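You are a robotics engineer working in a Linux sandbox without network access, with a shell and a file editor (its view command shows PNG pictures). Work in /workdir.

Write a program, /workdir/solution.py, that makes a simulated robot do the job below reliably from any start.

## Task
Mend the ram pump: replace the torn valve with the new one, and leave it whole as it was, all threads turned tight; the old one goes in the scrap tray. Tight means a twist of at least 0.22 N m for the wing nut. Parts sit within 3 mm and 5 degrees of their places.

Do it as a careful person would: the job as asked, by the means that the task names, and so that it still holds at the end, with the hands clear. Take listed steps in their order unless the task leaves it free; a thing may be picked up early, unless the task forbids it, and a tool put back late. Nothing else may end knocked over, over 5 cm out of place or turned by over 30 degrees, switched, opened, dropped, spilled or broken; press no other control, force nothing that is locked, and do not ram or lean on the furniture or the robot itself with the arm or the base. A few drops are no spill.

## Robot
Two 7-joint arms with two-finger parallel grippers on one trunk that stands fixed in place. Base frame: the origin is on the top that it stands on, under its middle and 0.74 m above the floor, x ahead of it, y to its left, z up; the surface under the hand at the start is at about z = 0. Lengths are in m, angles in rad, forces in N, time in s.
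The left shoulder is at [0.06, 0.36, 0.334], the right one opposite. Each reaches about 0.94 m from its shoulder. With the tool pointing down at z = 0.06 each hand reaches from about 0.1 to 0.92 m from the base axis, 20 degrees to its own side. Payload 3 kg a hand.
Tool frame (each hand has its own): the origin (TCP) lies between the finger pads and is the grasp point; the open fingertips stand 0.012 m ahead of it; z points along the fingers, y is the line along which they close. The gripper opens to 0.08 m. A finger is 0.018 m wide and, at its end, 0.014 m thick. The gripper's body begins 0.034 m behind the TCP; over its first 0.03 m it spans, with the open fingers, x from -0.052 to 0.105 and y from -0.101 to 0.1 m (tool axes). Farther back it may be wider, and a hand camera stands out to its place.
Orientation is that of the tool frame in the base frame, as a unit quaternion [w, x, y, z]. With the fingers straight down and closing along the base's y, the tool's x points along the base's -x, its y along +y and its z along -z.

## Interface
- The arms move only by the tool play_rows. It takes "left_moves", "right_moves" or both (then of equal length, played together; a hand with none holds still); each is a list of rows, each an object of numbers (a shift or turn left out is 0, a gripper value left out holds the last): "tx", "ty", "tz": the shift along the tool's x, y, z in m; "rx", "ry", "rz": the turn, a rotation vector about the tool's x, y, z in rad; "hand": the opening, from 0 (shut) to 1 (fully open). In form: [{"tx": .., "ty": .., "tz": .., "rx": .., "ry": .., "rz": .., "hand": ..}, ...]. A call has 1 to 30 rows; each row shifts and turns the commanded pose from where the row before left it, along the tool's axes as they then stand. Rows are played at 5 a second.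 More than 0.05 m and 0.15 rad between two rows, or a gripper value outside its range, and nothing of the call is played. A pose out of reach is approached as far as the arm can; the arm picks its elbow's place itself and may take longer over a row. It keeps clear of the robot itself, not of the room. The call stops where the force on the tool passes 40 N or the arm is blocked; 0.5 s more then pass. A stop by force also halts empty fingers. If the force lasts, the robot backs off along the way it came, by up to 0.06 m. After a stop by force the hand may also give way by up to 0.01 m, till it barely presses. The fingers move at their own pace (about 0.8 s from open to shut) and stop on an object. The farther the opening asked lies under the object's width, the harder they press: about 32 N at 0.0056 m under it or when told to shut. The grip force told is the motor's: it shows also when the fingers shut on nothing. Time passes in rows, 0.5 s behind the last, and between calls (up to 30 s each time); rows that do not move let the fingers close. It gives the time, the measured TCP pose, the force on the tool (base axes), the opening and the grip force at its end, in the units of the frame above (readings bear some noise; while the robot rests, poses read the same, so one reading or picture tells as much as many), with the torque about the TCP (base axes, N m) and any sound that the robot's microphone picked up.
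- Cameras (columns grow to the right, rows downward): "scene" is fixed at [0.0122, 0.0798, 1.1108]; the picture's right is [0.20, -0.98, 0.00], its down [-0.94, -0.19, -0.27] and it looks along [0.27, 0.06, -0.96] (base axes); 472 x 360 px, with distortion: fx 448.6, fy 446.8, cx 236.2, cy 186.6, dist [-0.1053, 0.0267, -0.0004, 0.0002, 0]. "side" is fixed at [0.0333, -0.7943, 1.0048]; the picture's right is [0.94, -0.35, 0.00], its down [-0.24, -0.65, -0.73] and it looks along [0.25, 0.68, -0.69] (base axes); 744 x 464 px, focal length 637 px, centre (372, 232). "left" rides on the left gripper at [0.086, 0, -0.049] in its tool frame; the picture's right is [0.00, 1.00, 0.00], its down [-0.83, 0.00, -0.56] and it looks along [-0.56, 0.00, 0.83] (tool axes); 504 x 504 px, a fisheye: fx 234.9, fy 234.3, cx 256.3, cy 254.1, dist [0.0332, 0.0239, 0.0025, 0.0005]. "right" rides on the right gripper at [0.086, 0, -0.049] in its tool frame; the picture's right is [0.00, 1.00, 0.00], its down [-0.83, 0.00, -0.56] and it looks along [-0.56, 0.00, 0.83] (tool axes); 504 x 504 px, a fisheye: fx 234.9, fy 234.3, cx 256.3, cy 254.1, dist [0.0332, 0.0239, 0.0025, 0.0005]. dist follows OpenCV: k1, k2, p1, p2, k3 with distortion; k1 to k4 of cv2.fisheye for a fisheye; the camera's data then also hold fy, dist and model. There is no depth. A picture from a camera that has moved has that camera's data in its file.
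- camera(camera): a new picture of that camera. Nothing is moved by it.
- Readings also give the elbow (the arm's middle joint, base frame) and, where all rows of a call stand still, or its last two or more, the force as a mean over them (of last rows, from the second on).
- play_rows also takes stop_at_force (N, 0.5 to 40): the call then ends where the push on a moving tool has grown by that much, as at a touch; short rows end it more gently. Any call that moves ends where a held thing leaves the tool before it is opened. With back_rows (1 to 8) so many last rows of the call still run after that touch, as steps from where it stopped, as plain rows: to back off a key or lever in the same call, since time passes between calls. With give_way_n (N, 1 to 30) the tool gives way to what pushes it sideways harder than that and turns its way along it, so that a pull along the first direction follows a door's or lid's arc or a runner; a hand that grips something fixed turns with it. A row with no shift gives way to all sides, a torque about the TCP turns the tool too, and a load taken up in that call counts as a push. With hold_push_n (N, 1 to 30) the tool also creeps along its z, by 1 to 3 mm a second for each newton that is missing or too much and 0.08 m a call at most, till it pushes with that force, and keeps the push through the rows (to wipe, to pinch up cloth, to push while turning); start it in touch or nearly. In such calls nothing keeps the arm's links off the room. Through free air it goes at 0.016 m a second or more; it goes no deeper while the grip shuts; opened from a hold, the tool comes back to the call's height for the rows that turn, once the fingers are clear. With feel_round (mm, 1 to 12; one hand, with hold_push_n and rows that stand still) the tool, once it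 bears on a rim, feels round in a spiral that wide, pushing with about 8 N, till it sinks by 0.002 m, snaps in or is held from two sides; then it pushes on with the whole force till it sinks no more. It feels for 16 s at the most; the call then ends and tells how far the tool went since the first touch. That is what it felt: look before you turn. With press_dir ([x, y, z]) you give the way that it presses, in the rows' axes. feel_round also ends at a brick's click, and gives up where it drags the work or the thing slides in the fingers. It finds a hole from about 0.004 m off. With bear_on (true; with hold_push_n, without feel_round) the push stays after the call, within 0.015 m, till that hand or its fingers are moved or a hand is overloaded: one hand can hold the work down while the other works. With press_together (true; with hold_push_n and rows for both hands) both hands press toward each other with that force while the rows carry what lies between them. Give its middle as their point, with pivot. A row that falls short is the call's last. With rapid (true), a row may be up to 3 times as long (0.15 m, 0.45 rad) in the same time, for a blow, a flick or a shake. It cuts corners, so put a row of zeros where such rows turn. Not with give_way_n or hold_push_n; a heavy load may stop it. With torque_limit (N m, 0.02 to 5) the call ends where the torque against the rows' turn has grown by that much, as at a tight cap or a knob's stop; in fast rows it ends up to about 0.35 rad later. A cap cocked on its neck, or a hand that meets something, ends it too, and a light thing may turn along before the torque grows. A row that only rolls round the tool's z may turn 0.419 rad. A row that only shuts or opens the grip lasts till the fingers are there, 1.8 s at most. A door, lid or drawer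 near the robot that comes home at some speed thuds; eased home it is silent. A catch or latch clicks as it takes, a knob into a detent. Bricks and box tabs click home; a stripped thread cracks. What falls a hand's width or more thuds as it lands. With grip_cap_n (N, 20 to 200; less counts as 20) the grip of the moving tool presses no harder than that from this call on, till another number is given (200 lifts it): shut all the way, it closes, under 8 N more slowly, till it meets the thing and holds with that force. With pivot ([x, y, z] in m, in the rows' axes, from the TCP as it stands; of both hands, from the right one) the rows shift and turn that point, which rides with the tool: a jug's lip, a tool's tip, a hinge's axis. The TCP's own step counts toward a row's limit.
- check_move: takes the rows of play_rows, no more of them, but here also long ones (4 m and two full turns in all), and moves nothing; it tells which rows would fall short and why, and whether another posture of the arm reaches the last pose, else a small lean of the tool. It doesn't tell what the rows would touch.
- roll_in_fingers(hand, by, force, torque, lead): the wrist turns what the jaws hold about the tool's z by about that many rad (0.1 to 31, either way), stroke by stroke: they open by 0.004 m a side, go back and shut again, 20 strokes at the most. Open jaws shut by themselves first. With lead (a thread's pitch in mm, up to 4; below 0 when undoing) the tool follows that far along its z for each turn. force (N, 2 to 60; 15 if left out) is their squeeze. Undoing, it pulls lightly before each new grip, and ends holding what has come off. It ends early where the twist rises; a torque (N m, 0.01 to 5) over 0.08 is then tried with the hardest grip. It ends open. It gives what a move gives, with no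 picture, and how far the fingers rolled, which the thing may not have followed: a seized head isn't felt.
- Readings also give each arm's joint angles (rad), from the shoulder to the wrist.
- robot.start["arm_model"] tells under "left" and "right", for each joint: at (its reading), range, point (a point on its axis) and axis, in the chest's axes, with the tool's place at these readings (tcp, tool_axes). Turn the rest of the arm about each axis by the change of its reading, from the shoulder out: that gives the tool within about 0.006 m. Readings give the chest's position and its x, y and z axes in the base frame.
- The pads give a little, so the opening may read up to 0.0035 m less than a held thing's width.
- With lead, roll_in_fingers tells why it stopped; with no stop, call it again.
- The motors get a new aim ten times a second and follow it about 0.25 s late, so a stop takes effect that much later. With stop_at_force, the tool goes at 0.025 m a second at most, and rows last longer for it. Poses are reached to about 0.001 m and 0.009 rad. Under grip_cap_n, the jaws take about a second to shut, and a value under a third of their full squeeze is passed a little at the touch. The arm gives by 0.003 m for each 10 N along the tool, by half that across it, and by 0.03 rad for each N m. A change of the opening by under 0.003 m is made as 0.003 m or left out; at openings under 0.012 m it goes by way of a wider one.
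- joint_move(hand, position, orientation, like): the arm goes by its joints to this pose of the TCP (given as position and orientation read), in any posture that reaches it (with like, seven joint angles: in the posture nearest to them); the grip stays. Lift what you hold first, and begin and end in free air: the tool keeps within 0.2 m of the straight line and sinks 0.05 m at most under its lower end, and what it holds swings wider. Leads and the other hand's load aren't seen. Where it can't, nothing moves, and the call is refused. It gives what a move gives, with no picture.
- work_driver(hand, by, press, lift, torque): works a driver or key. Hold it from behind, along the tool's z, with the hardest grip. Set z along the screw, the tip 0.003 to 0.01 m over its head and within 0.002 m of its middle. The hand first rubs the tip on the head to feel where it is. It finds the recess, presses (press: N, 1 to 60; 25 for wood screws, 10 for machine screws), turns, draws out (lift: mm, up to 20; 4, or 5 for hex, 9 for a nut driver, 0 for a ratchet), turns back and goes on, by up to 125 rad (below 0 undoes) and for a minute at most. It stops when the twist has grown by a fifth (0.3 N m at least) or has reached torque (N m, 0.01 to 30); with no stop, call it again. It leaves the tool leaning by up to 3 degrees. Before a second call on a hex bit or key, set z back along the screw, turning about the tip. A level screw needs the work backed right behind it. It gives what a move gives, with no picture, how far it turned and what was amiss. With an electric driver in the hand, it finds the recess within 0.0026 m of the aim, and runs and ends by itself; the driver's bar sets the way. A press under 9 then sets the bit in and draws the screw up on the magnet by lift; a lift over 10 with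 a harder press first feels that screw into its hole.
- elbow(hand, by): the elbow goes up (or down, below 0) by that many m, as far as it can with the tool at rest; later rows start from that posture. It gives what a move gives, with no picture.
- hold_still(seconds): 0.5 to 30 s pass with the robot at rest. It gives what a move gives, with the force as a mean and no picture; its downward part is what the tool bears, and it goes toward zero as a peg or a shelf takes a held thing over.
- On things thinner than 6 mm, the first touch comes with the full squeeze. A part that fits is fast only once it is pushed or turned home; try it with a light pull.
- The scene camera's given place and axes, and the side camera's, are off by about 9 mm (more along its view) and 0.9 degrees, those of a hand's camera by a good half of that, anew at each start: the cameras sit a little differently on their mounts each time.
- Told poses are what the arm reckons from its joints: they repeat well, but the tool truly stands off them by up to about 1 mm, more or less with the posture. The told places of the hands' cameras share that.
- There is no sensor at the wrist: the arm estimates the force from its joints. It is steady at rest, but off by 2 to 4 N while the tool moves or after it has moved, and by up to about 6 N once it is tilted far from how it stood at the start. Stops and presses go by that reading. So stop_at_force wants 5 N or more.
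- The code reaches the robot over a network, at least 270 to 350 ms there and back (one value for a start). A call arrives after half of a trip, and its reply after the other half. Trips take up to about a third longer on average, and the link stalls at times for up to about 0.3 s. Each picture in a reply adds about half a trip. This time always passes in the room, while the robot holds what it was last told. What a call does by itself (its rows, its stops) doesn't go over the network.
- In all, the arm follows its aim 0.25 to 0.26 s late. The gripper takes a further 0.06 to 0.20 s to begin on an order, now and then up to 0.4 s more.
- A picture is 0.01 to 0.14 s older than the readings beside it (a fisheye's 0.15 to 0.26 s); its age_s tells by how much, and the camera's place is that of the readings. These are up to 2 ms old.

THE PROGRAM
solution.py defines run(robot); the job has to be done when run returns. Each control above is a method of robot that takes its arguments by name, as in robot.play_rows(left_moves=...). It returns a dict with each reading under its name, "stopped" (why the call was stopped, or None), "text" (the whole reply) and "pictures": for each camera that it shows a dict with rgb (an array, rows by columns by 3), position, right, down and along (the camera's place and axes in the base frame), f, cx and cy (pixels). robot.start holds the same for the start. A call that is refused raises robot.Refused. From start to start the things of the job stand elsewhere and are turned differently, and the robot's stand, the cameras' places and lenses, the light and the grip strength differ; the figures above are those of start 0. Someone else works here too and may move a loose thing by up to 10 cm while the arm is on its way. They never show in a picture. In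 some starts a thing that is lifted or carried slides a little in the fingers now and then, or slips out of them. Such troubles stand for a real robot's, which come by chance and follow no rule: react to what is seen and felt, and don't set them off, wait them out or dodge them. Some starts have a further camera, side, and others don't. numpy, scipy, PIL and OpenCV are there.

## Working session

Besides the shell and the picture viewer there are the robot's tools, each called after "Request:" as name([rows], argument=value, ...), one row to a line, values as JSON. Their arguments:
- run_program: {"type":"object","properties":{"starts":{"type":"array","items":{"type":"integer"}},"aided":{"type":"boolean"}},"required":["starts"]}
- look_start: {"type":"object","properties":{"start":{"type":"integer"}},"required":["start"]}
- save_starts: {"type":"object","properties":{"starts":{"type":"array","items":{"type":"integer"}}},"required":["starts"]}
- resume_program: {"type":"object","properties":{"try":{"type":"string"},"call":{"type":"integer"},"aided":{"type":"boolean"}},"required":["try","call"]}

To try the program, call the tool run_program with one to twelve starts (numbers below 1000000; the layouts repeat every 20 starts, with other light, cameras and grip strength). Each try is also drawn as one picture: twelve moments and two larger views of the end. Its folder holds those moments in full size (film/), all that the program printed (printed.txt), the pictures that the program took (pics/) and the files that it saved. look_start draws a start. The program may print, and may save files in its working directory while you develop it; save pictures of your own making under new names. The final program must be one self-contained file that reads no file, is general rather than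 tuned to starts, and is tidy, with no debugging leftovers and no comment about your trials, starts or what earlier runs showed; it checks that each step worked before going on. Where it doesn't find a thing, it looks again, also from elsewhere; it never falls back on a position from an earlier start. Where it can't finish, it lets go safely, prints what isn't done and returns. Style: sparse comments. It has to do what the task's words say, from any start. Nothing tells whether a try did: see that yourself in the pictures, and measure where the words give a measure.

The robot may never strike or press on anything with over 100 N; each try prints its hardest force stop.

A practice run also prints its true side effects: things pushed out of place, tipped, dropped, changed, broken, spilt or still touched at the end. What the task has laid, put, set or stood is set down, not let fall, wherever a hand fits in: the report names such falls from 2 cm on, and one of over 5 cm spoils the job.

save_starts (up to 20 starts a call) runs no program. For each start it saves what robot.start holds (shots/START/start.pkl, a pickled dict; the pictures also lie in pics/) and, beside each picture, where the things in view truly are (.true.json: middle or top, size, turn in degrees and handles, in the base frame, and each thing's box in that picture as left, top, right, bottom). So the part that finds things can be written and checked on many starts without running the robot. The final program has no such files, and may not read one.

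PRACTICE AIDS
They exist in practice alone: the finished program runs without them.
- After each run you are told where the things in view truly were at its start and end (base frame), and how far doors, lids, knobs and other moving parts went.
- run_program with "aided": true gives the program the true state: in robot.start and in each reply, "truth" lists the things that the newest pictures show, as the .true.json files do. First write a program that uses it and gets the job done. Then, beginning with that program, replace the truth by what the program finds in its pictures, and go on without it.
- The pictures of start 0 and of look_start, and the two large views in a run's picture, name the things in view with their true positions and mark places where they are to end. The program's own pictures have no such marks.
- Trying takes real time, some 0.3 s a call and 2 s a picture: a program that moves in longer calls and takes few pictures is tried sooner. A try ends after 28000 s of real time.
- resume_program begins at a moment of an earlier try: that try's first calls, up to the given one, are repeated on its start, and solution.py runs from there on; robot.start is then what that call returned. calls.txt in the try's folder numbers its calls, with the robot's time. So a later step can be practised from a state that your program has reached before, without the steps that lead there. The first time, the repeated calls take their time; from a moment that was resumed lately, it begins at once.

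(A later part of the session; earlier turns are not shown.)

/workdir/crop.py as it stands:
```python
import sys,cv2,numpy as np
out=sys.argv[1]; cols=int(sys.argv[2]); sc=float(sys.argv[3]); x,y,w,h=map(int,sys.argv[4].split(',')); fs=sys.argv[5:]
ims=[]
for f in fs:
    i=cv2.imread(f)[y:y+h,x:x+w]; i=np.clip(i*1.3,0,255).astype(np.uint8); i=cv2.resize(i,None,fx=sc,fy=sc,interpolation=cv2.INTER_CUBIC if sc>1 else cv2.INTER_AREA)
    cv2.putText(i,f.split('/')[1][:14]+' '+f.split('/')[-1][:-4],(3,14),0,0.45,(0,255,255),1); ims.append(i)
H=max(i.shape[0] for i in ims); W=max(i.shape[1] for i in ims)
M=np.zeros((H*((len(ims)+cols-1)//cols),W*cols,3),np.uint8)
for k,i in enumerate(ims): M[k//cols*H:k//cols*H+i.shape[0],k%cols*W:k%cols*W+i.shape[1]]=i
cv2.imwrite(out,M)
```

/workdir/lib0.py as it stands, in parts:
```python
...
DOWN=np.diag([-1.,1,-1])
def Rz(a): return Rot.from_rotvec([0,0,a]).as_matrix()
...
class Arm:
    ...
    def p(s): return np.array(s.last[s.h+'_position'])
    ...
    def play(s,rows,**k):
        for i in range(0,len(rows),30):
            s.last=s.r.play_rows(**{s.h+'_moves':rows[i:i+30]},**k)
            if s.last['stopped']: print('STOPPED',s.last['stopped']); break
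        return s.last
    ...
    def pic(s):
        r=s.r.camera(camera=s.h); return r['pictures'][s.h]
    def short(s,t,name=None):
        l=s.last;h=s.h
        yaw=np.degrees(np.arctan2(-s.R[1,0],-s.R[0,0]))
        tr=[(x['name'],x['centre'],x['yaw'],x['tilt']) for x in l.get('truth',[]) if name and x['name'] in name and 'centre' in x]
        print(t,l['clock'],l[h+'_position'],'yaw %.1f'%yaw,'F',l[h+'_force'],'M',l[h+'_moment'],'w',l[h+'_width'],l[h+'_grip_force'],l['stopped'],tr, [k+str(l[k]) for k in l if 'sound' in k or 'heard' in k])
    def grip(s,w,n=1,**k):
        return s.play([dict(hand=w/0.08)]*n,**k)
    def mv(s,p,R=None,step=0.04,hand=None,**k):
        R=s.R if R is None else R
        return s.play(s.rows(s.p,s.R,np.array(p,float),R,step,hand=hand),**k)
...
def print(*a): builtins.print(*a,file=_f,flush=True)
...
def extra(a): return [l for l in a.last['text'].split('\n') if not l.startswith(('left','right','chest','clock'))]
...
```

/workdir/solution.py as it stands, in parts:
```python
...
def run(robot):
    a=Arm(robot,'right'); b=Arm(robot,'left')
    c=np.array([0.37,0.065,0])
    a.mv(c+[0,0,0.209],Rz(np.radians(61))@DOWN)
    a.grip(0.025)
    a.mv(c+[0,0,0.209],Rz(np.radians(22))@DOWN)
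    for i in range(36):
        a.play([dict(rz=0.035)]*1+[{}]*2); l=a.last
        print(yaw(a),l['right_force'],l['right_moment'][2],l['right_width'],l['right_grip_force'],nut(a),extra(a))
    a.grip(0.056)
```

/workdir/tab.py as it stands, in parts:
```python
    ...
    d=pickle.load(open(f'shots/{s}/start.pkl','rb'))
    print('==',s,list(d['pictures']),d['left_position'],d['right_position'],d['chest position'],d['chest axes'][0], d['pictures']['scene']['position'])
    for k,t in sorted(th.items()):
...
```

```bash
cd /workdir; d=$(ls -d runs/* | tail -1); cat $d/log.txt
```

```text
20.0 [1.2, -1.6, 0.9] -0.06 0.0249 0.0 (0.202, 61.0, 0) []
18.2 [0.5, -1.5, 0.1] -0.08 0.0249 0.0 (0.202, 61.0, 0) []
16.2 [0.9, -0.3, -0.2] -0.06 0.0249 0.1 (0.202, 61.0, 0) []
14.0 [-0.2, -1.4, -0.2] 0.02 0.0252 0.7 (0.202, 61.0, 0) []
12.4 [1.7, -1.3, -0.3] 0.27 0.0231 10.0 (0.202, 58.0, 0) []
10.0 [1.6, -1.6, -1.4] 0.04 0.0258 0.0 (0.202, 57.0, 0) []
8.4 [1.3, -2.0, -1.9] 0.32 0.0234 11.1 (0.202, 54.0, 0) []
6.8 [2.9, -1.4, -1.8] 0.41 0.0234 10.4 (0.202, 53.0, 0) []
4.8 [2.7, -1.9, -1.3] 0.48 0.0234 10.4 (0.202, 51.0, 0) []
2.9 [3.4, -0.5, -2.2] 0.51 0.0234 11.0 (0.202, 49.0, 0) []
0.9 [1.6, -1.2, 0.3] 0.59 0.0234 11.4 (0.202, 47.0, 0) []
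-1.1 [1.9, 0.5, -1.3] 0.65 0.0234 10.9 (0.202, 45.0, 0) []
-3.0 [1.0, -3.9, 1.1] 0.57 0.0237 11.5 (0.202, 44.0, 0) []
-5.0 [0.9, -4.0, 2.5] 0.59 0.0237 11.6 (0.202, 42.0, 0) []
-7.0 [2.4, 0.3, -3.4] 0.6 0.0237 11.6 (0.202, 40.0, 0) []
-9.2 [1.3, -0.7, -1.9] 0.66 0.024 12.2 (0.202, 38.0, 0) []
-10.9 [0.4, -3.6, 1.6] 0.72 0.024 12.6 (0.202, 36.0, 0) []
-13.0 [1.0, -1.4, 0.2] 0.73 0.024 12.9 (0.202, 34.0, 0) []
-14.9 [1.9, -0.7, -2.5] 0.68 0.0243 13.6 (0.202, 33.0, 0) []
-17.2 [3.2, 0.8, -5.5] 0.65 0.0243 13.4 (0.202, 31.0, 0) []
-18.6 [2.0, -0.9, -2.3] 0.74 0.0246 14.2 (0.202, 29.0, 0) []
-20.9 [1.9, 0.1, -2.0] 0.79 0.0246 15.1 (0.202, 27.0, 0) []
-22.8 [1.7, -1.3, -1.0] 0.78 0.0246 14.8 (0.202, 26.0, 0) []
-24.7 [-0.4, -3.6, 2.2] 0.88 0.0249 15.1 (0.202, 24.0, 0) []
-26.8 [-0.4, -4.5, 2.5] 0.94 0.0249 15.9 (0.202, 22.0, 0) []
-28.5 [2.4, -2.2, -1.2] 0.92 0.0252 16.0 (0.202, 20.0, 0) []
-30.5 [0.3, -3.1, 2.4] 1.13 0.0243 29.8 (0.202, 18.0, 0) []
-32.3 [-1.8, -3.5, 2.1] 1.16 0.024 28.1 (0.202, 15.0, 0) []
-34.4 [3.7, -1.4, -2.9] 1.08 0.0237 27.8 (0.202, 13.0, 0) []
-36.3 [2.3, -1.6, -2.3] 1.14 0.0237 27.5 (0.202, 11.0, 0) []
-38.2 [-2.0, -4.6, 1.9] 1.22 0.0234 26.7 (0.202, 9.0, 0) []
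-40.3 [-2.4, -4.5, 2.7] 1.22 0.0234 26.2 (0.202, 7.0, 0) []
-42.5 [-0.9, -3.6, -0.9] 1.16 0.0234 26.6 (0.202, 5.0, 0) []
-44.0 [-2.2, -4.1, 0.0] 1.22 0.0234 27.2 (0.202, 3.0, 0) []
-46.3 [0.3, -2.1, -0.6] 1.21 0.0234 26.4 (0.202, 1.0, 0) []
-48.2 [1.2, -1.8, -2.5] 1.15 0.0237 27.3 (0.202, -1.0, 0) []
```

```bash
cd /workdir; cat >> lib0.py <<'E'
def T(a,n): return [(t['centre'],t['yaw'],t['tilt'],t['size'],t['foot_top_z']) for t in a.last['truth'] if n in t['name'] and 'centre' in t]
def Y(d): return Rz(np.radians(d))@DOWN
E
cat lib0.py > solution.py; cat >> solution.py <<'E'
def put(a,xy,z,R,w,top=0.26):
    a.mv([a.p[0],a.p[1],top]); a.mv([*xy,top],R); a.mv([*xy,z+0.008],R); a.short('low')
    a.mv([*xy,z-0.01],R,step=0.002,stop_at_force=6); a.short('touch')
    a.grip(w); a.mv([*xy,z+0.04],R); a.pic(); a.mv([*xy,top],R)
def run(robot):
    a=Arm(robot,'right')
    put(a,(0.25,0.03),0.016,Y(0),0.056); print(T(a,'nut'))
    c=np.array([0.37,0.175,0]); z=0.208
    a.mv(c+[0,0,0.26],Y(0))
    for i in range(16):
        a.mv(c+[0,0,z],Y(0))
        a.play([dict(hand=0)]+[dict(rz=-np.pi/8,tz=-0.000625/8)]*8); z+=0.000625; a.short('turned %d'%(i+1))
        if i>=10:
            z0=a.p[2]
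            a.play([dict(tz=-0.0015)]*2); a.short('pull')
            if a.p[2]-z0>0.002: break
            a.play([dict(tz=0.0015)]*2+[dict(hand=0.7)]+[dict(rz=np.pi/8)]*8)
        else: a.play([dict(hand=0.7)]+[dict(rz=np.pi/8)]*8)
    a.mv(a.p+[0,0,0.03]); a.play([dict(rz=np.pi/8)]*8)
    put(a,(0.25,0.2),0.016,Y(0),0.056); print(T(a,'nut'))
    c=np.array([0.37,0.12,0])
    a.mv(c+[0,0,0.26],Y(0)); a.pic()
    a.mv(c+[0,0,0.24],Y(90)); a.pic()
    a.mv(c+[0,0,0.196],Y(90)); a.mv(c+[0,0,0.196],Y(90)); a.grip(0); a.short('yoke'); a.pic()
    a.mv(c+[0,0,0.22],Y(90),step=0.005); a.short('yoke up');a.pic()
    put(a,(0.17,0.05),0.014,Y(90),0.056); print(T(a,'yoke'))
    a.mv(c+[0,0,0.26],Y(0),hand=1); a.pic()
    a.mv(c+[0,0,0.26],Y(55)); a.pic()
    a.mv(c+[0,0,0.166],Y(55),step=0.01,stop_at_force=8); a.short('dome'); a.grip(0); a.short('dome'); a.pic()
    a.mv(c+[0,0,0.19],Y(55),step=0.005); a.short('dome up');a.pic(); print(T(a,'dome'))
    a.mv(c+[0,0,0.32],Y(55)); a.short('dome up');a.pic(); print(T(a,'dome'))
    put(a,(0.20,-0.1),0.096,Y(55),0.08,top=0.32); print(T(a,'dome'))
    a.mv(c+[0,0,0.26],Y(0),hand=1); a.pic(); print(T(a,'valve'))
    a.mv(c+[0.07,0,0.23],Y(0),hand=1); a.pic()
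    a.mv(c+[0,0,0.26],Y(55),hand=0.5); a.mv(c+[0,0,0.16],Y(55),step=0.01,stop_at_force=8); a.pic()
    a.mv(c+[0,0,0.12],Y(55),step=0.01,stop_at_force=8); a.pic(); a.short('in'); print(T(a,'valve'))
E
```

```text
(no output)
```

Request:
resume_program(try="005_start0", call=94, aided=true)

```text
start 0: the program ran to its end; ended at 349 s after 106 calls; force stops 0; side effects: none; picture: runs/008_start0/film.png
truly, at the start (base frame, m): new valve middle [0.263, 0.118, 0.011], turned -72.0 degrees; air dome middle [0.37, 0.12, 0.132], turned -90.0 degrees; yoke bar middle [0.37, 0.12, 0.187], turned -90.0 degrees; wing nut middle [0.37, 0.175, 0.202], turned -90.0 degrees; wing nut middle [0.37, 0.065, 0.202], turned -90.0 degrees; ram scrap top [0.316, -0.123, 0.004], turned -68.0 degrees; leaflet middle [0.551, 0.419, 0.133], turned -79.0 degrees; tin oiler middle [0.5, -0.08, 0.088], turned -86.0 degrees
truly, at the end (base frame, m): new valve middle [0.263, 0.118, 0.011], turned -72.0 degrees; air dome middle [0.2, -0.102, 0.062], turned -91.0 degrees; yoke bar middle [0.171, 0.05, 0.005], turned -90.0 degrees; wing nut middle [0.25, 0.2, 0.011], turned -88.0 degrees; wing nut middle [0.251, 0.031, 0.011], turned -89.0 degrees; torn valve middle [0.37, 0.12, 0.081], turned -90.0 degrees; ram scrap top [0.316, -0.123, 0.004], turned -68.0 degrees; tin oiler middle [0.5, -0.08, 0.088], turned -86.0 degrees; scrap tray middle [0.316, -0.123, 0.014], turned -68.0 degrees; leaflet middle [0.551, 0.419, 0.133], turned -79.0 degrees
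```

```bash
cd /workdir; d=$(ls -d runs/* | tail -1); cat $d/log.txt | sed 's/None \[\] \[\]//' | grep -v 'turned [2-9] '; ls $d/pics/*png | wc -l; python3 crop.py m0.png 5 1.2 100,100,310,310 $d/pics/*right.png
```

```text
low 162.2 [0.2506, 0.0321, 0.0248] yaw -0.1 F [0.5, -1.2, -0.1] M [0.08, 0.02, 0.02] w 0.0393 31.9 
STOPPED stopped in row 5 (right hand): the force on the tool changed by as much as was asked; the commanded pose now lies on the row's line, as far along as the tool got
touch 164.0 [0.2508, 0.0314, 0.0189] yaw -0.2 F [1.5, -1.2, -0.4] M [0.1, 0.09, 0.01] w 0.0393 32.1 stopped in row 5 (right hand): the force on the tool changed by as much as was asked; the commanded pose now lies on the row's line, as far along as the tool got [] []
[([0.37, 0.175, 0.202], -90.0, 0, [0.04, 0.017, 0.021], [0.192, 0.213]), ([0.251, 0.031, 0.011], -89.0, 0, [0.04, 0.017, 0.021], [0.0, 0.021])]
turned 1 174.8 [0.37, 0.1749, 0.2084] yaw -179.7 F [0.0, -4.5, -0.7] M [0.0, 0.1, -0.05] w 0.0393 31.5 
turned 10 237.9 [0.3702, 0.1748, 0.2138] yaw -179.5 F [1.0, -1.4, -0.7] M [0.47, 0.18, -0.07] w 0.039 31.7 
turned 11 244.8 [0.3705, 0.1749, 0.2151] yaw -178.9 F [2.6, -0.6, -0.9] M [0.23, -0.08, 0.01] w 0.0393 32.6 
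pull 246.1 [0.3705, 0.1749, 0.2151] yaw -178.9 F [3.8, 2.0, -7.8] M [0.27, -0.09, 0.0] w 0.0393 31.9 
turned 12 253.3 [0.3703, 0.1748, 0.2157] yaw -179.5 F [0.6, -1.6, -1.0] M [0.11, 0.11, -0.01] w 0.0393 31.3 
pull 254.6 [0.3703, 0.1748, 0.2157] yaw -179.7 F [1.3, 0.4, -9.4] M [0.16, 0.12, -0.02] w 0.0393 31.3 
turned 13 261.7 [0.3699, 0.1745, 0.2159] yaw -179.3 F [0.7, -2.5, 0.0] M [0.23, 0.1, -0.08] w 0.039 31.6 
pull 262.9 [0.37, 0.1746, 0.2189] yaw -179.5 F [0.8, -2.3, 0.2] M [0.25, 0.14, -0.09] w 0.039 31.7 
low 271.2 [0.2506, 0.2007, 0.0247] yaw 0.0 F [0.7, -1.4, 1.1] M [0.08, 0.11, 0.01] w 0.0393 31.7 
STOPPED stopped in row 7 (right hand): the force on the tool changed by as much as was asked; the commanded pose now lies on the row's line, as far along as the tool got
touch 273.4 [0.2501, 0.2004, 0.0162] yaw -0.1 F [0.5, -0.9, 0.3] M [0.01, 0.0, -0.1] w 0.039 31.8 stopped in row 7 (right hand): the force on the tool changed by as much as was asked; the commanded pose now lies on the row's line, as far along as the tool got [] []
[([0.25, 0.2, 0.011], -88.0, 0, [0.04, 0.017, 0.021], [0.0, 0.021]), ([0.251, 0.031, 0.011], -89.0, 0, [0.04, 0.017, 0.021], [0.0, 0.021])]
yoke 288.2 [0.3708, 0.1196, 0.1957] yaw 89.8 F [0.5, -1.9, -0.5] M [0.16, 0.09, -0.06] w 0.0297 31.9 
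yoke up 290.5 [0.3703, 0.12, 0.2204] yaw 89.8 F [2.9, -1.7, -4.1] M [0.21, 0.32, -0.07] w 0.0297 32.3 
low 296.6 [0.1709, 0.0489, 0.0221] yaw 89.8 F [0.8, -0.8, -2.9] M [0.06, 0.13, 0.09] w 0.0297 32.1 
STOPPED stopped in row 7 (right hand): the force on the tool changed by as much as was asked; the commanded pose now lies on the row's line, as far along as the tool got
touch 298.8 [0.1704, 0.0508, 0.0139] yaw 89.8 F [1.1, -1.2, -2.5] M [0.15, 0.07, 0.03] w 0.0297 31.7 stopped in row 7 (right hand): the force on the tool changed by as much as was asked; the commanded pose now lies on the row's line, as far along as the tool got [] []
[([0.171, 0.05, 0.005], -90.0, 0, [0.14, 0.03, 0.01], [0.0, 0.01])]
dome 315.0 [0.37, 0.1206, 0.1653] yaw 54.6 F [0.4, -1.9, 1.6] M [0.24, 0.07, 0.06] w 0.0798 0.1 
dome 317.0 [0.3702, 0.1204, 0.1655] yaw 54.7 F [0.4, -2.9, 2.2] M [0.22, 0.12, 0.11] w 0.057 32.0 
dome up 319.3 [0.3698, 0.1197, 0.19] yaw 55.0 F [-0.4, -2.0, -5.6] M [0.3, -0.02, -0.05] w 0.057 32.2 
[([0.37, 0.119, 0.157], -90.0, 0, [0.07, 0.07, 0.124], [0.094, 0.219])]
dome up 321.3 [0.3706, 0.1193, 0.3206] yaw 55.0 F [1.0, -2.6, -5.0] M [0.29, 0.2, -0.11] w 0.057 31.2 
[([0.37, 0.119, 0.287], -90.0, 0, [0.07, 0.07, 0.124], [0.225, 0.349])]
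low 327.3 [0.2009, -0.1011, 0.1053] yaw 54.6 F [1.9, -1.0, -6.0] M [-0.01, 0.23, 0.04] w 0.057 31.6 
STOPPED stopped in row 7 (right hand): the force on the tool changed by as much as was asked; the commanded pose now lies on the row's line, as far along as the tool got
touch 329.4 [0.2, -0.101, 0.0966] yaw 54.9 F [2.1, -1.7, -6.2] M [0.12, 0.26, 0.05] w 0.057 32.0 stopped in row 7 (right hand): the force on the tool changed by as much as was asked; the commanded pose now lies on the row's line, as far along as the tool got [] []
[([0.2, -0.102, 0.062], -91.0, 0, [0.07, 0.07, 0.124], [0.0, 0.124])]
[([0.263, 0.118, 0.011], -72.0, 0, [0.036, 0.036, 0.022], [0.0, 0.022]), ([0.37, 0.12, 0.081], -90.0, 0, [0.036, 0.036, 0.022], [0.07, 0.092])]
in 348.8 [0.3698, 0.1199, 0.1195] yaw 55.1 F [1.4, -1.5, -0.8] M [0.11, 0.16, 0.04] w 0.0399 0.0 
[([0.263, 0.118, 0.011], -72.0, 0, [0.036, 0.036, 0.022], [0.0, 0.022]), ([0.37, 0.12, 0.081], -90.0, 0, [0.036, 0.036, 0.022], [0.07, 0.092])]
18
```

View /workdir/m0.png

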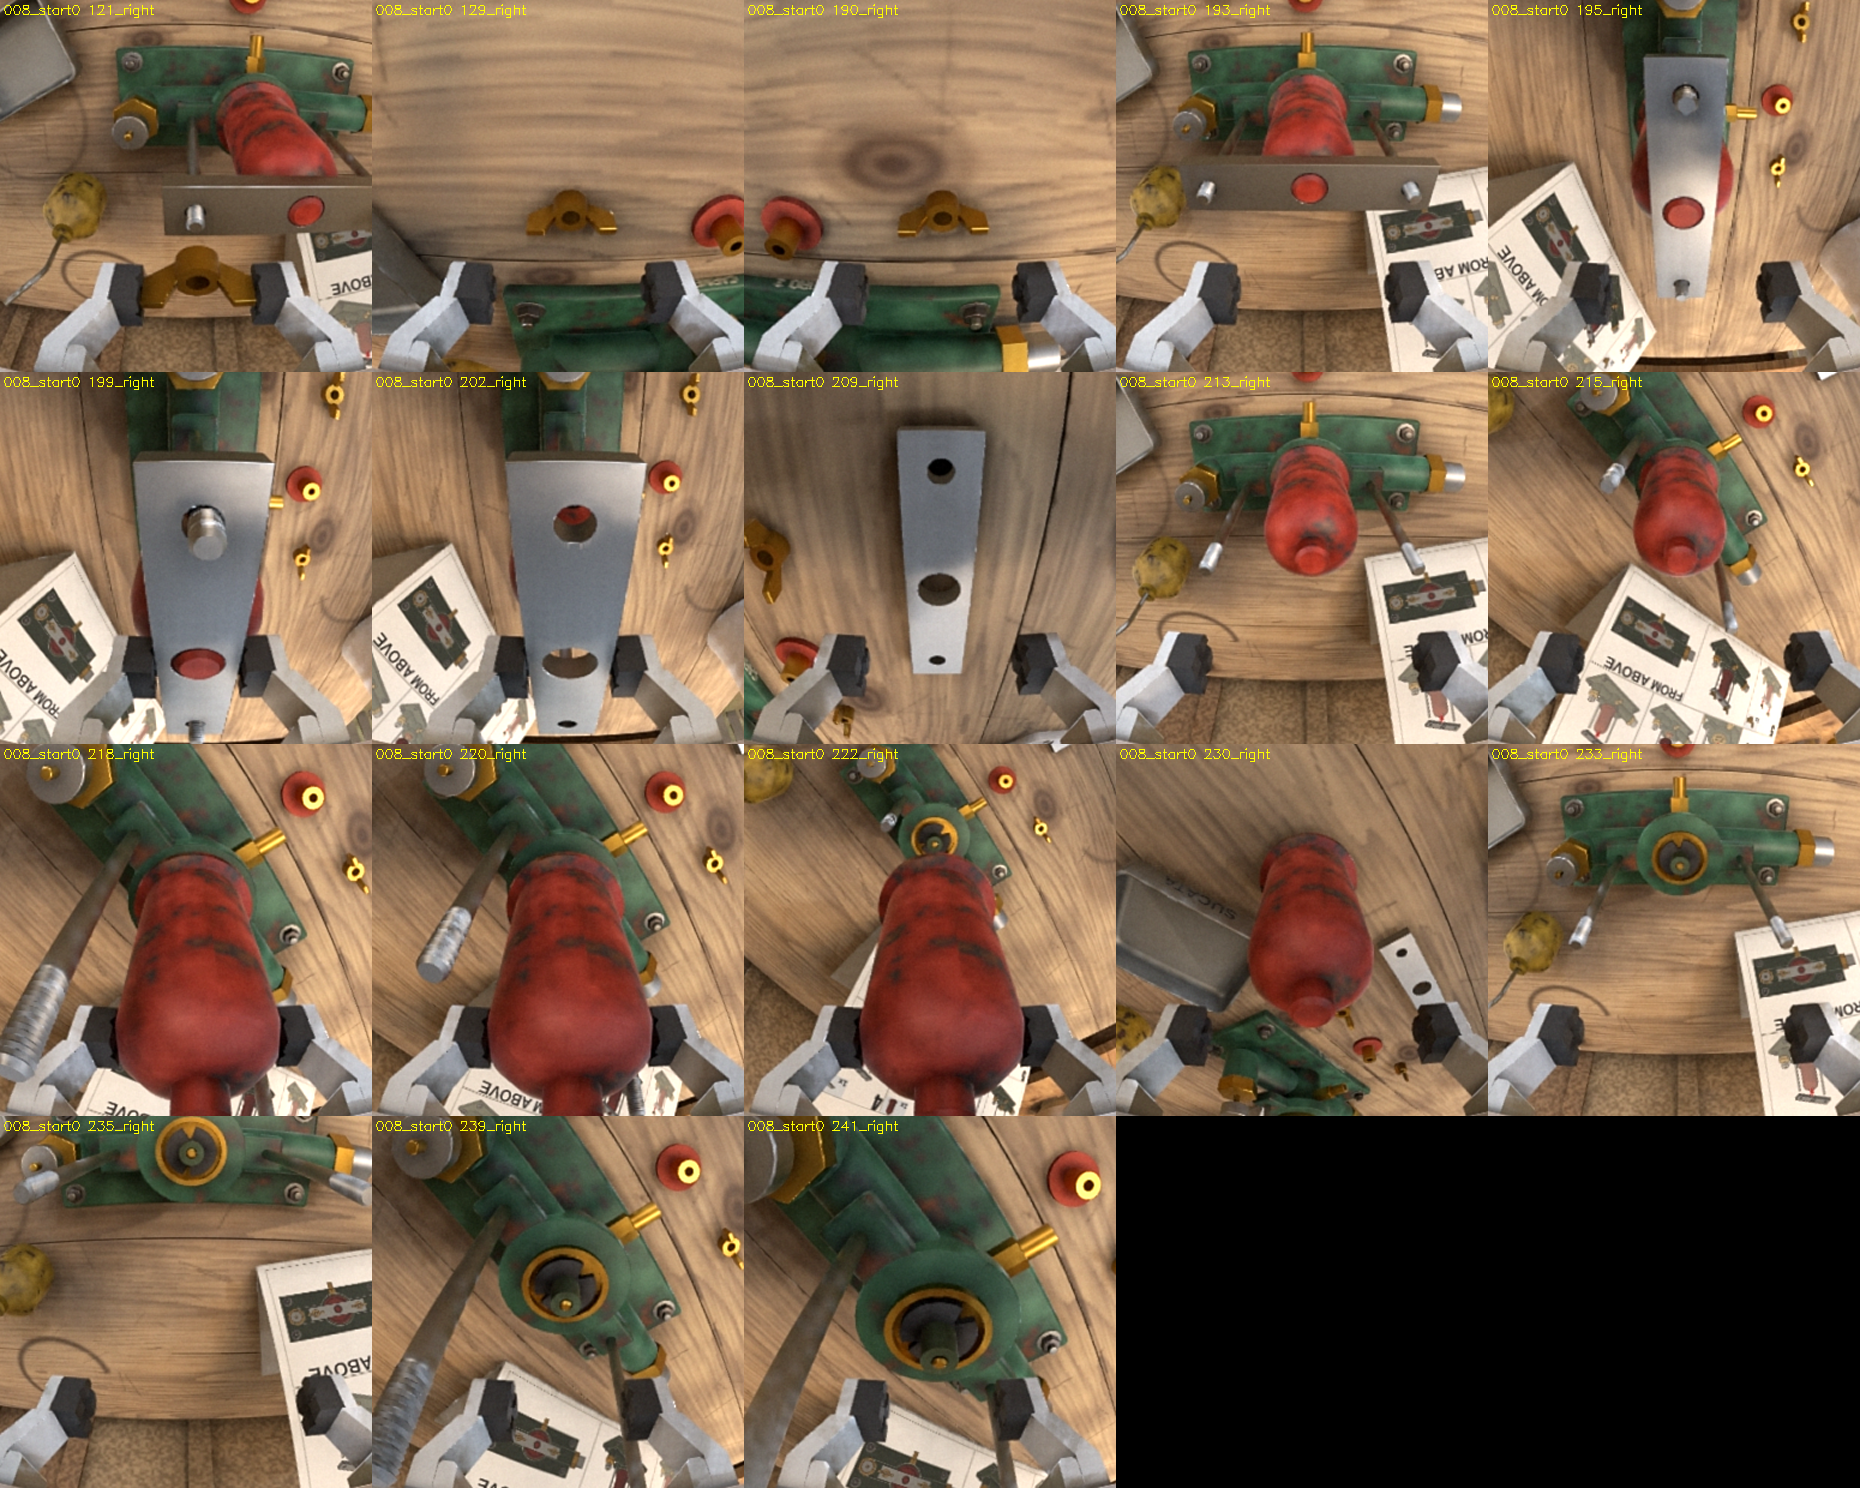

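```bash
cd /workdir; tail -1 runs/008_start0/calls.txt; cat lib0.py > solution.py; cat >> solution.py <<'E'
def put(a,xy,z,R,w,top=0.26):
    a.mv([a.p[0],a.p[1],top]); a.mv([*xy,top],R); a.mv([*xy,z+0.008],R)
    a.mv([*xy,z-0.01],R,step=0.002,stop_at_force=6); a.short('touch')
    a.grip(w); a.mv([*xy,z+0.04],R); a.pic(); a.mv([*xy,top],R)
def down(a,n,name,d=0.002):
    for i in range(n):
        a.play([dict(tz=d)]); print('  ',a.last['right_position'],a.last['right_force'],[(t[0],t[2]) for t in T(a,name)])
        if a.last['right_force'][2]>6: break
def run(robot):
    a=Arm(robot,'right')
    c=np.array([0.37,0.12,0])
    a.mv(c+[0,0,0.091],Y(55),step=0.005,stop_at_force=8); a.short('in')
    a.grip(0); a.short('grip'); a.pic()
    a.mv(c+[0,0,0.13],Y(55),step=0.005,stop_at_force=10); a.short('up'); a.pic(); print(T(a,'torn'))
    put(a,(0.316,-0.123),0.025,Y(55),0.03); print(T(a,'torn'))
    v=np.array([0.263,0.118,0])
    a.mv(v+[0,0,0.26],Y(0)); a.mv(v+[0,0,0.021],Y(0),hand=0.5); a.grip(0); a.short('new'); a.pic()
    a.mv(v+[0,0,0.26],Y(0)); a.mv(c+[0,0,0.26],Y(55)); a.mv(c+[0,0,0.15],Y(55));a.pic(); a.mv(c+[0,0,0.13],Y(55));a.pic(); print(T(a,'new'))
    a.mv(c+[0.0015,0,0.124],Y(55)); down(a,20,'new'); a.pic()
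    a.grip(0.04); a.mv(c+[0,0,0.12],Y(55)); a.pic(); print(T(a,'new')); a.mv(c+[0,0,0.26],Y(55),hand=1)
    d=np.array([0.2,-0.102,0]); a.mv(d+[0,0,0.26],Y(55)); a.mv(d+[0,0,0.096],Y(55)); a.grip(0); a.mv(d+[0,0,0.32]); a.mv(c+[0,0,0.32]); a.mv(c+[0,0.002,0.182]); a.pic()
    down(a,20,'dome'); a.pic(); a.grip(0.08); a.mv(c+[0,0,0.26]); print(T(a,'dome'))
    y=np.array([0.171,0.05,0]); a.mv(y+[0,0,0.26],Y(90),hand=0.6); a.mv(y+[0,0,0.014],Y(90)); a.grip(0); a.mv(y+[0,0,0.26]); a.mv(c+[0,0,0.26]); a.mv(c+[0.0,0.0015,0.222]); a.pic()
    down(a,20,'yoke'); a.pic(); a.grip(0.05); a.mv(c+[0,0,0.26]); print(T(a,'yoke'))
E
```

```text
200 349.2 s camera
```

Request:
resume_program(try="008_start0", call=200, aided=true)

```text
start 0: the program ran to its end; ended at 444 s after 68 calls; force stops 0; side effects: none; picture: runs/009_start0/film.png
truly, at the start (base frame, m): new valve middle [0.263, 0.118, 0.011], turned -72.0 degrees; air dome middle [0.37, 0.12, 0.132], turned -90.0 degrees; yoke bar middle [0.37, 0.12, 0.187], turned -90.0 degrees; wing nut middle [0.37, 0.175, 0.202], turned -90.0 degrees; wing nut middle [0.37, 0.065, 0.202], turned -90.0 degrees; ram scrap top [0.316, -0.123, 0.004], turned -68.0 degrees; leaflet middle [0.551, 0.419, 0.133], turned -79.0 degrees; tin oiler middle [0.5, -0.08, 0.088], turned -86.0 degrees
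truly, at the end (base frame, m): new valve middle [0.374, 0.116, 0.1], turned -15.0 degrees; air dome middle [0.373, 0.127, 0.135], turned -91.0 degrees; yoke bar middle [0.37, 0.124, 0.207], turned -90.0 degrees; wing nut middle [0.25, 0.2, 0.011], turned -88.0 degrees; wing nut middle [0.251, 0.031, 0.011], turned -89.0 degrees; torn valve middle [0.316, -0.123, 0.015], turned -90.0 degrees; ram scrap top [0.316, -0.123, 0.004], turned -68.0 degrees; tin oiler middle [0.5, -0.08, 0.088], turned -86.0 degrees; scrap tray middle [0.316, -0.123, 0.014], turned -68.0 degrees; leaflet middle [0.551, 0.419, 0.133], turned -79.0 degrees
```

```bash
cd /workdir; d=$(ls -d runs/* | tail -1); cat $d/log.txt | sed 's/None \[\] \[\]//; s/stopped in row.*//' ; python3 crop.py m0.png 4 1.7 150,140,220,230 $(ls $d/pics/*right.png | tail -n +2)
```

```text
in 351.3 [0.3707, 0.1194, 0.0911] yaw 55.1 F [0.0, -0.4, 0.9] M [-0.05, 0.13, -0.02] w 0.0399 0.0 
grip 352.7 [0.3704, 0.1196, 0.0914] yaw 55.1 F [-0.7, -0.1, 0.8] M [-0.09, 0.1, -0.05] w 0.0144 32.4 
up 355.7 [0.3693, 0.1206, 0.1295] yaw 54.7 F [0.1, -0.6, -0.6] M [0.09, -0.02, -0.11] w 0.0153 31.6 
[([0.369, 0.121, 0.119], -90.0, 1, [0.036, 0.036, 0.022], [0.108, 0.131])]
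STOPPED 
touch 365.4 [0.3163, -0.1234, 0.0254] yaw 54.8 F [1.3, -1.0, 0.4] M [0.07, 0.12, -0.05] w 0.0153 32.2 
[([0.316, -0.123, 0.015], -90.0, 0, [0.036, 0.036, 0.022], [0.004, 0.026])]
new 377.0 [0.2641, 0.1193, 0.0209] yaw -0.2 F [0.3, -1.2, 0.0] M [0.15, -0.02, 0.03] w 0.0102 31.8 
[([0.369, 0.119, 0.12], -20.0, 0, [0.036, 0.036, 0.022], [0.109, 0.131])]
   [0.3714, 0.1196, 0.1225] [1.6, -1.2, -1.4] [([0.371, 0.119, 0.113], 1)]
   [0.3714, 0.1198, 0.1197] [2.1, -1.4, -0.6] [([0.371, 0.119, 0.11], 1)]
   [0.371, 0.1198, 0.1181] [1.6, -1.9, -0.6] [([0.371, 0.119, 0.108], 1)]
   [0.3709, 0.1201, 0.1161] [1.3, -0.9, 0.3] [([0.371, 0.119, 0.106], 0)]
   [0.3713, 0.1199, 0.1148] [0.0, -0.7, 2.5] [([0.37, 0.119, 0.105], 0)]
   [0.3713, 0.12, 0.1148] [-1.5, -2.8, 9.2] [([0.371, 0.119, 0.105], 0)]
[([0.374, 0.116, 0.1], -15.0, 33, [0.036, 0.036, 0.022], [0.078, 0.122])]
   [0.3692, 0.1209, 0.1792] [0.7, -2.1, -5.0] [([0.371, 0.123, 0.144], 1)]
   [0.3694, 0.1211, 0.1775] [0.3, -1.1, -5.1] [([0.371, 0.123, 0.143], 1)]
   [0.369, 0.121, 0.1748] [-0.4, -0.7, -4.5] [([0.37, 0.123, 0.14], 1)]
   [0.3692, 0.1208, 0.1731] [0.1, -0.6, -4.7] [([0.37, 0.123, 0.138], 1)]
   [0.369, 0.1208, 0.172] [0.0, -1.2, -3.9] [([0.37, 0.123, 0.137], 1)]
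   [0.3696, 0.1216, 0.1717] [-1.6, -0.5, 2.8] [([0.371, 0.123, 0.137], 0)]
   [0.3697, 0.1216, 0.1717] [-2.3, 0.6, 8.2] [([0.371, 0.123, 0.137], 0)]
[([0.373, 0.127, 0.135], -91.0, 5, [0.07, 0.07, 0.124], [0.069, 0.201])]
   [0.3698, 0.1218, 0.2196] [1.1, -2.0, -3.3] [([0.37, 0.123, 0.211], 0)]
   [0.3699, 0.1219, 0.2178] [0.3, -1.9, -3.3] [([0.37, 0.123, 0.209], 0)]
   [0.3697, 0.1219, 0.2161] [0.2, -2.0, -3.7] [([0.37, 0.123, 0.207], 0)]
   [0.3699, 0.1221, 0.2161] [0.3, -1.6, 0.5] [([0.37, 0.124, 0.207], 0)]
   [0.3699, 0.1221, 0.2161] [-0.2, -3.3, 5.9] [([0.37, 0.124, 0.207], 0)]
   [0.3699, 0.1222, 0.2161] [-1.6, -6.3, 12.1] [([0.37, 0.124, 0.207], 0)]
[([0.37, 0.124, 0.207], -90.0, 0, [0.14, 0.03, 0.01], [0.202, 0.212])]
```

View /workdir/m0.png

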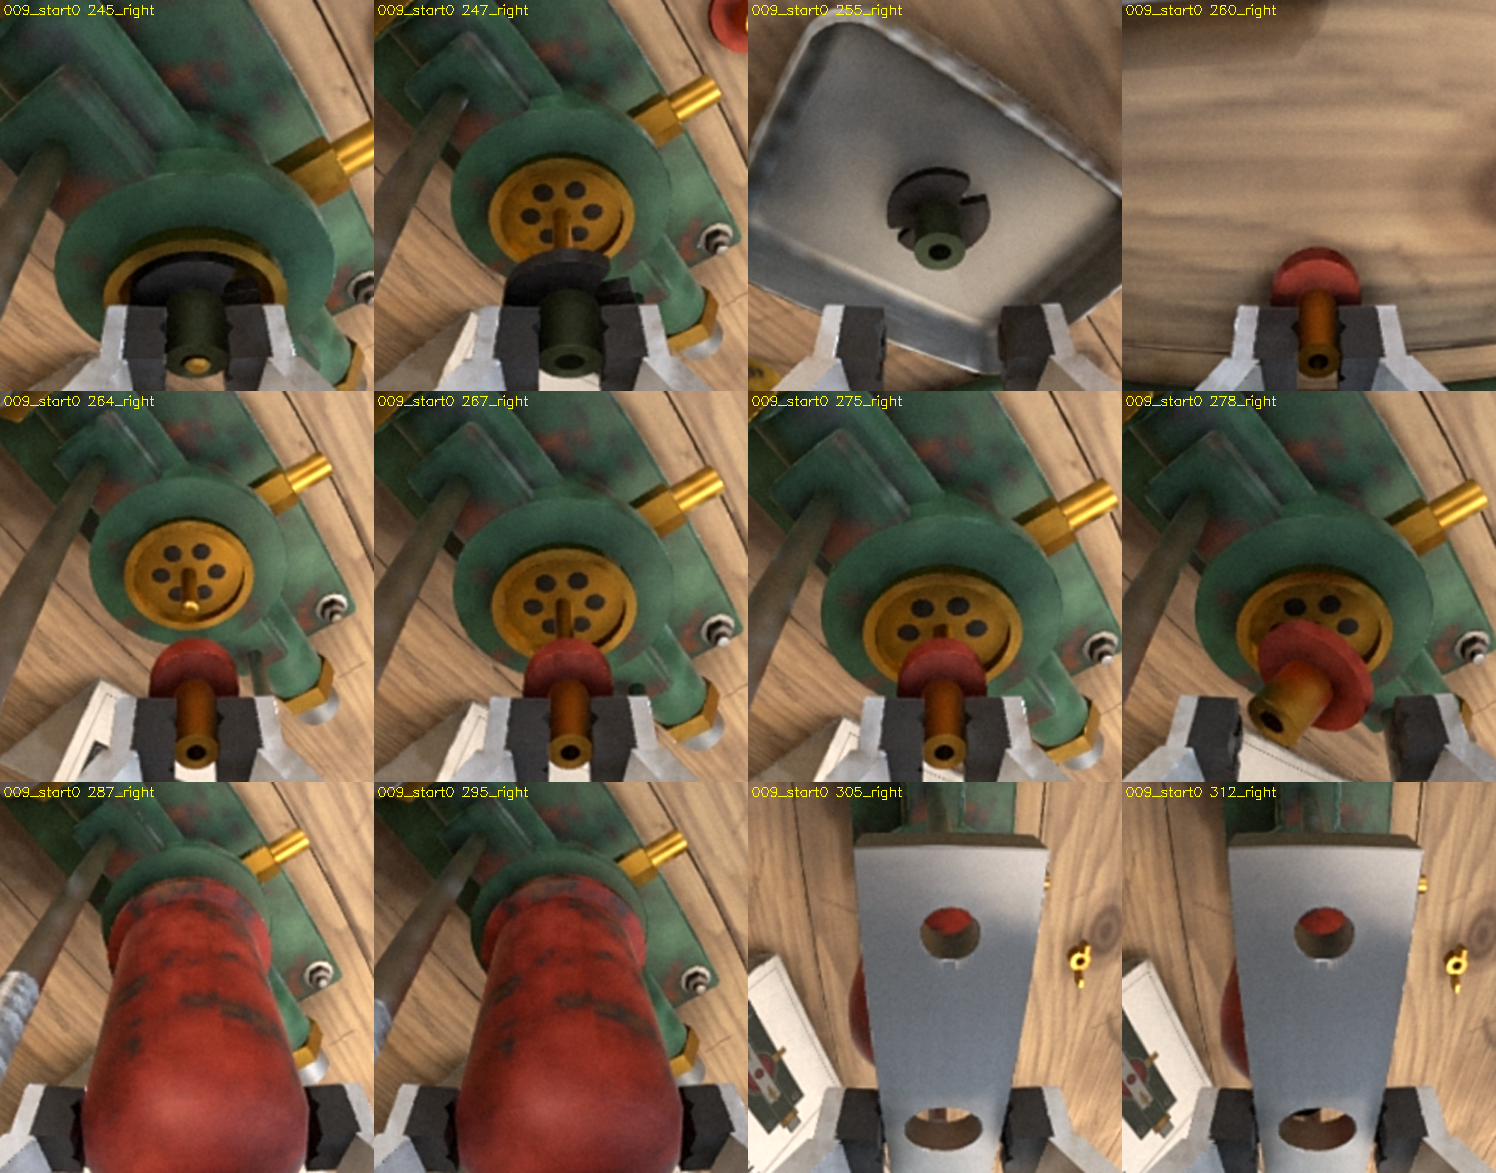

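```bash
cd /workdir; sed -n '218,232p' runs/009_start0/calls.txt | tr '\n' ';'; cat lib0.py > solution.py; cat >> solution.py <<'E'
def feel(a,name,z,push=8,r=3):
    a.mv([*a.p[:2],z],step=0.002,stop_at_force=5); a.short('touch'); print([(t[0],t[2]) for t in T(a,name)])
    a.play([{}]*5,hold_push_n=push,feel_round=r); a.short('felt'); print(extra(a),[(t[0],t[2]) for t in T(a,name)])
    a.mv([*a.p[:2],z],step=0.002,stop_at_force=8); a.short('touch'); print([(t[0],t[2]) for t in T(a,name)])
def run(robot):
    a=Arm(robot,'right')
    c=np.array([0.37,0.12,0]); a.short('start'); print(T(a,'new'))
    a.mv(c+[0.0025,0.001,0.119],Y(55)); feel(a,'new',0.075)
    a.pic()
    a.grip(0.04); a.mv(c+[0,0,0.12],Y(55)); a.pic(); print(T(a,'new')); a.mv(c+[0,0,0.26],Y(55),hand=1)
    d=np.array([0.2,-0.102,0]); a.mv(d+[0,0,0.26],Y(55)); a.mv(d+[0,0,0.096],Y(55)); a.grip(0); a.mv(d+[0,0,0.32]); a.mv(c+[0,0,0.32]); a.mv(c+[0,0.002,0.178]); 
    feel(a,'dome',0.155,10,4); a.grip(0.08); a.mv(c+[0,0,0.26]); print(T(a,'dome'))
    y=np.array([0.171,0.05,0]); a.mv(y+[0,0,0.26],Y(90),hand=0.6); a.mv(y+[0,0,0.014],Y(90)); a.grip(0); a.mv(y+[0,0,0.26]); a.mv(c+[0,0,0.26]); a.mv(c+[0.0,0.001,0.222])
    feel(a,'yoke',0.19,10,4); a.grip(0.05); a.mv(c+[0,0,0.26]); print(T(a,'yoke'))
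    n=np.array([0.25,0.2,0]); c=c+[0,0.055,0]
    a.mv(n+[0,0,0.26],Y(2),hand=0.7); a.mv(n+[0,0,0.016]);a.mv(n+[0,0,0.016]); a.grip(0); a.mv(n+[0,0,0.26]); a.mv(c+[0,0,0.26],Y(90)); a.mv(c+[0,0,0.25],Y(180)); a.mv(c+[0.002,0.001,0.222],Y(180))
    feel(a,'nut',0.205,8,3); a.pic()
    a.play([dict(rz=np.pi/8)]*8,hold_push_n=6); a.short('turned');print(extra(a),T(a,'nut'))
    a.play([dict(tz=-0.0015)]*3); a.short('pull')
E
```

```text
218 379.5 s play_rows;219 381.8 s play_rows;220 383.3 s play_rows;221 383.7 s camera;222 384.9 s play_rows;223 385.2 s camera;224 386.4 s play_rows;225 387.4 s play_rows;226 388.5 s play_rows;227 389.5 s play_rows;228 390.5 s play_rows;229 391.5 s play_rows;230 392.6 s play_rows;231 392.9 s camera;232 394.9 s play_rows;
```

Request:
resume_program(try="009_start0", call=223, aided=true)

```text
start 0: the program ran to its end; ended at 507 s after 45 calls; force stops 0; side effects: ram nut1 is still touched; picture: runs/010_start0/film.png
truly, at the start (base frame, m): new valve middle [0.263, 0.118, 0.011], turned -72.0 degrees; air dome middle [0.37, 0.12, 0.132], turned -90.0 degrees; yoke bar middle [0.37, 0.12, 0.187], turned -90.0 degrees; wing nut middle [0.37, 0.175, 0.202], turned -90.0 degrees; wing nut middle [0.37, 0.065, 0.202], turned -90.0 degrees; ram scrap top [0.316, -0.123, 0.004], turned -68.0 degrees; leaflet middle [0.551, 0.419, 0.133], turned -79.0 degrees; tin oiler middle [0.5, -0.08, 0.088], turned -86.0 degrees
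truly, at the end (base frame, m): new valve middle [0.37, 0.119, 0.081], turned -19.0 degrees; air dome middle [0.371, 0.135, 0.136], turned -91.0 degrees; yoke bar middle [0.365, 0.12, 0.204], turned -94.0 degrees; wing nut middle [0.368, 0.184, 0.214], turned -90.0 degrees; wing nut middle [0.251, 0.031, 0.011], turned -89.0 degrees; torn valve middle [0.316, -0.123, 0.015], turned -90.0 degrees; ram scrap top [0.316, -0.123, 0.004], turned -68.0 degrees; leaflet middle [0.551, 0.419, 0.133], turned -79.0 degrees; tin oiler middle [0.5, -0.08, 0.088], turned -86.0 degrees; scrap tray middle [0.316, -0.123, 0.014], turned -68.0 degrees
```

```bash
cd /workdir; d=$(ls -d runs/* | tail -1); cat $d/log.txt | sed 's/None \[\] \[\]//; s/stopped in row.*//' | grep -v STOPPED
```

```text
start 385.2 [0.3699, 0.1203, 0.13] yaw 54.8 F [0.1, -3.2, 0.3] M [0.18, -0.05, -0.09] w 0.0102 32.1 
[([0.369, 0.119, 0.12], -20.0, 1, [0.036, 0.036, 0.022], [0.109, 0.131])]
touch 388.0 [0.3718, 0.1211, 0.115] yaw 55.3 F [1.2, -0.7, 0.3] M [0.06, 0.2, 0.03] w 0.0102 32.1 
[([0.371, 0.12, 0.105], 0)]
felt 395.3 [0.3703, 0.12, 0.0909] yaw 55.2 F [0.1, -0.1, 1.2] M [0.1, 0.06, 0.07] w 0.015 31.6 
['the right tool went since the first touch: [-0.0015, -0.0013, -0.024]', '
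touch 396.8 [0.3704, 0.12, 0.0909] yaw 55.2 F [0.3, -0.8, 0.8] M [0.1, 0.08, 0.07] w 0.015 31.5 
[([0.37, 0.119, 0.081], 0)]
[([0.37, 0.119, 0.081], -19.0, 0, [0.036, 0.036, 0.022], [0.07, 0.092])]
touch 417.3 [0.3703, 0.1224, 0.1735] yaw 55.0 F [2.2, -0.7, -4.6] M [0.03, 0.3, 0.06] w 0.0567 32.2 
[([0.372, 0.125, 0.137], 0)]
felt 434.7 [0.3698, 0.1245, 0.1734] yaw 55.4 F [0.7, -1.7, 2.7] M [-0.11, 0.13, -0.03] w 0.0567 31.5 
['the right tool went since the first touch: [-0.0005, 0.0015, 0.0]'] [([0.372, 0.127, 0.137], 1)]
touch 436.3 [0.3695, 0.1244, 0.1734] yaw 55.0 F [-0.2, -1.2, -3.0] M [-0.05, 0.05, 0.04] w 0.0567 31.6 
[([0.371, 0.127, 0.137], 1)]
[([0.374, 0.135, 0.136], -90.0, 7, [0.07, 0.07, 0.124], [0.069, 0.202])]
touch 453.8 [0.3698, 0.1219, 0.2211] yaw 90.0 F [0.3, -1.7, -2.9] M [0.03, 0.08, 0.0] w 0.0297 32.1 
[([0.37, 0.122, 0.207], 0)]
felt 463.9 [0.3708, 0.1182, 0.2152] yaw 90.5 F [0.2, 0.9, -2.0] M [-0.07, 0.15, -0.08] w 0.0297 32.1 
['the right tool went since the first touch: [0.0009, -0.0039, -0.006]', '
touch 465.3 [0.3708, 0.1182, 0.2152] yaw 90.5 F [0.3, -0.8, -2.3] M [-0.03, 0.17, -0.09] w 0.0297 32.4 
[([0.371, 0.119, 0.202], 4)]
[([0.369, 0.119, 0.199], -88.0, 16, [0.14, 0.03, 0.01], [0.177, 0.22])]
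touch 487.5 [0.3714, 0.1763, 0.2199] yaw -179.5 F [0.6, -0.7, 3.1] M [0.16, 0.03, 0.06] w 0.0393 32.1 
[([0.371, 0.176, 0.215], 0), ([0.251, 0.031, 0.011], 0)]
felt 500.6 [0.3684, 0.1841, 0.2182] yaw 179.4 F [0.0, -2.6, 6.1] M [-0.09, 0.12, 0.0] w 0.039 32.2 
['the right tool went since the first touch: [-0.0037, 0.0082, -0.0015]'] [([0.368, 0.184, 0.213], 1), ([0.251, 0.031, 0.011], 0)]
touch 502.0 [0.3687, 0.1842, 0.2183] yaw 179.4 F [1.0, -0.7, 1.1] M [0.01, 0.04, 0.01] w 0.039 31.6 
[([0.368, 0.184, 0.213], 0), ([0.251, 0.031, 0.011], 0)]
turned 505.6 [0.3696, 0.184, 0.2184] yaw -0.1 F [1.4, 0.1, 4.4] M [0.0, 0.03, 0.08] w 0.039 31.5 
[] [([0.37, 0.184, 0.213], -90.0, 0, [0.04, 0.017, 0.021], [0.203, 0.224]), ([0.251, 0.031, 0.011], -89.0, 0, [0.04, 0.017, 0.021], [0.0, 0.021])]
pull 507.1 [0.3678, 0.1838, 0.2195] yaw -0.2 F [0.0, -1.5, 0.1] M [0.13, 0.01, 0.04] w 0.039 32.1 
```

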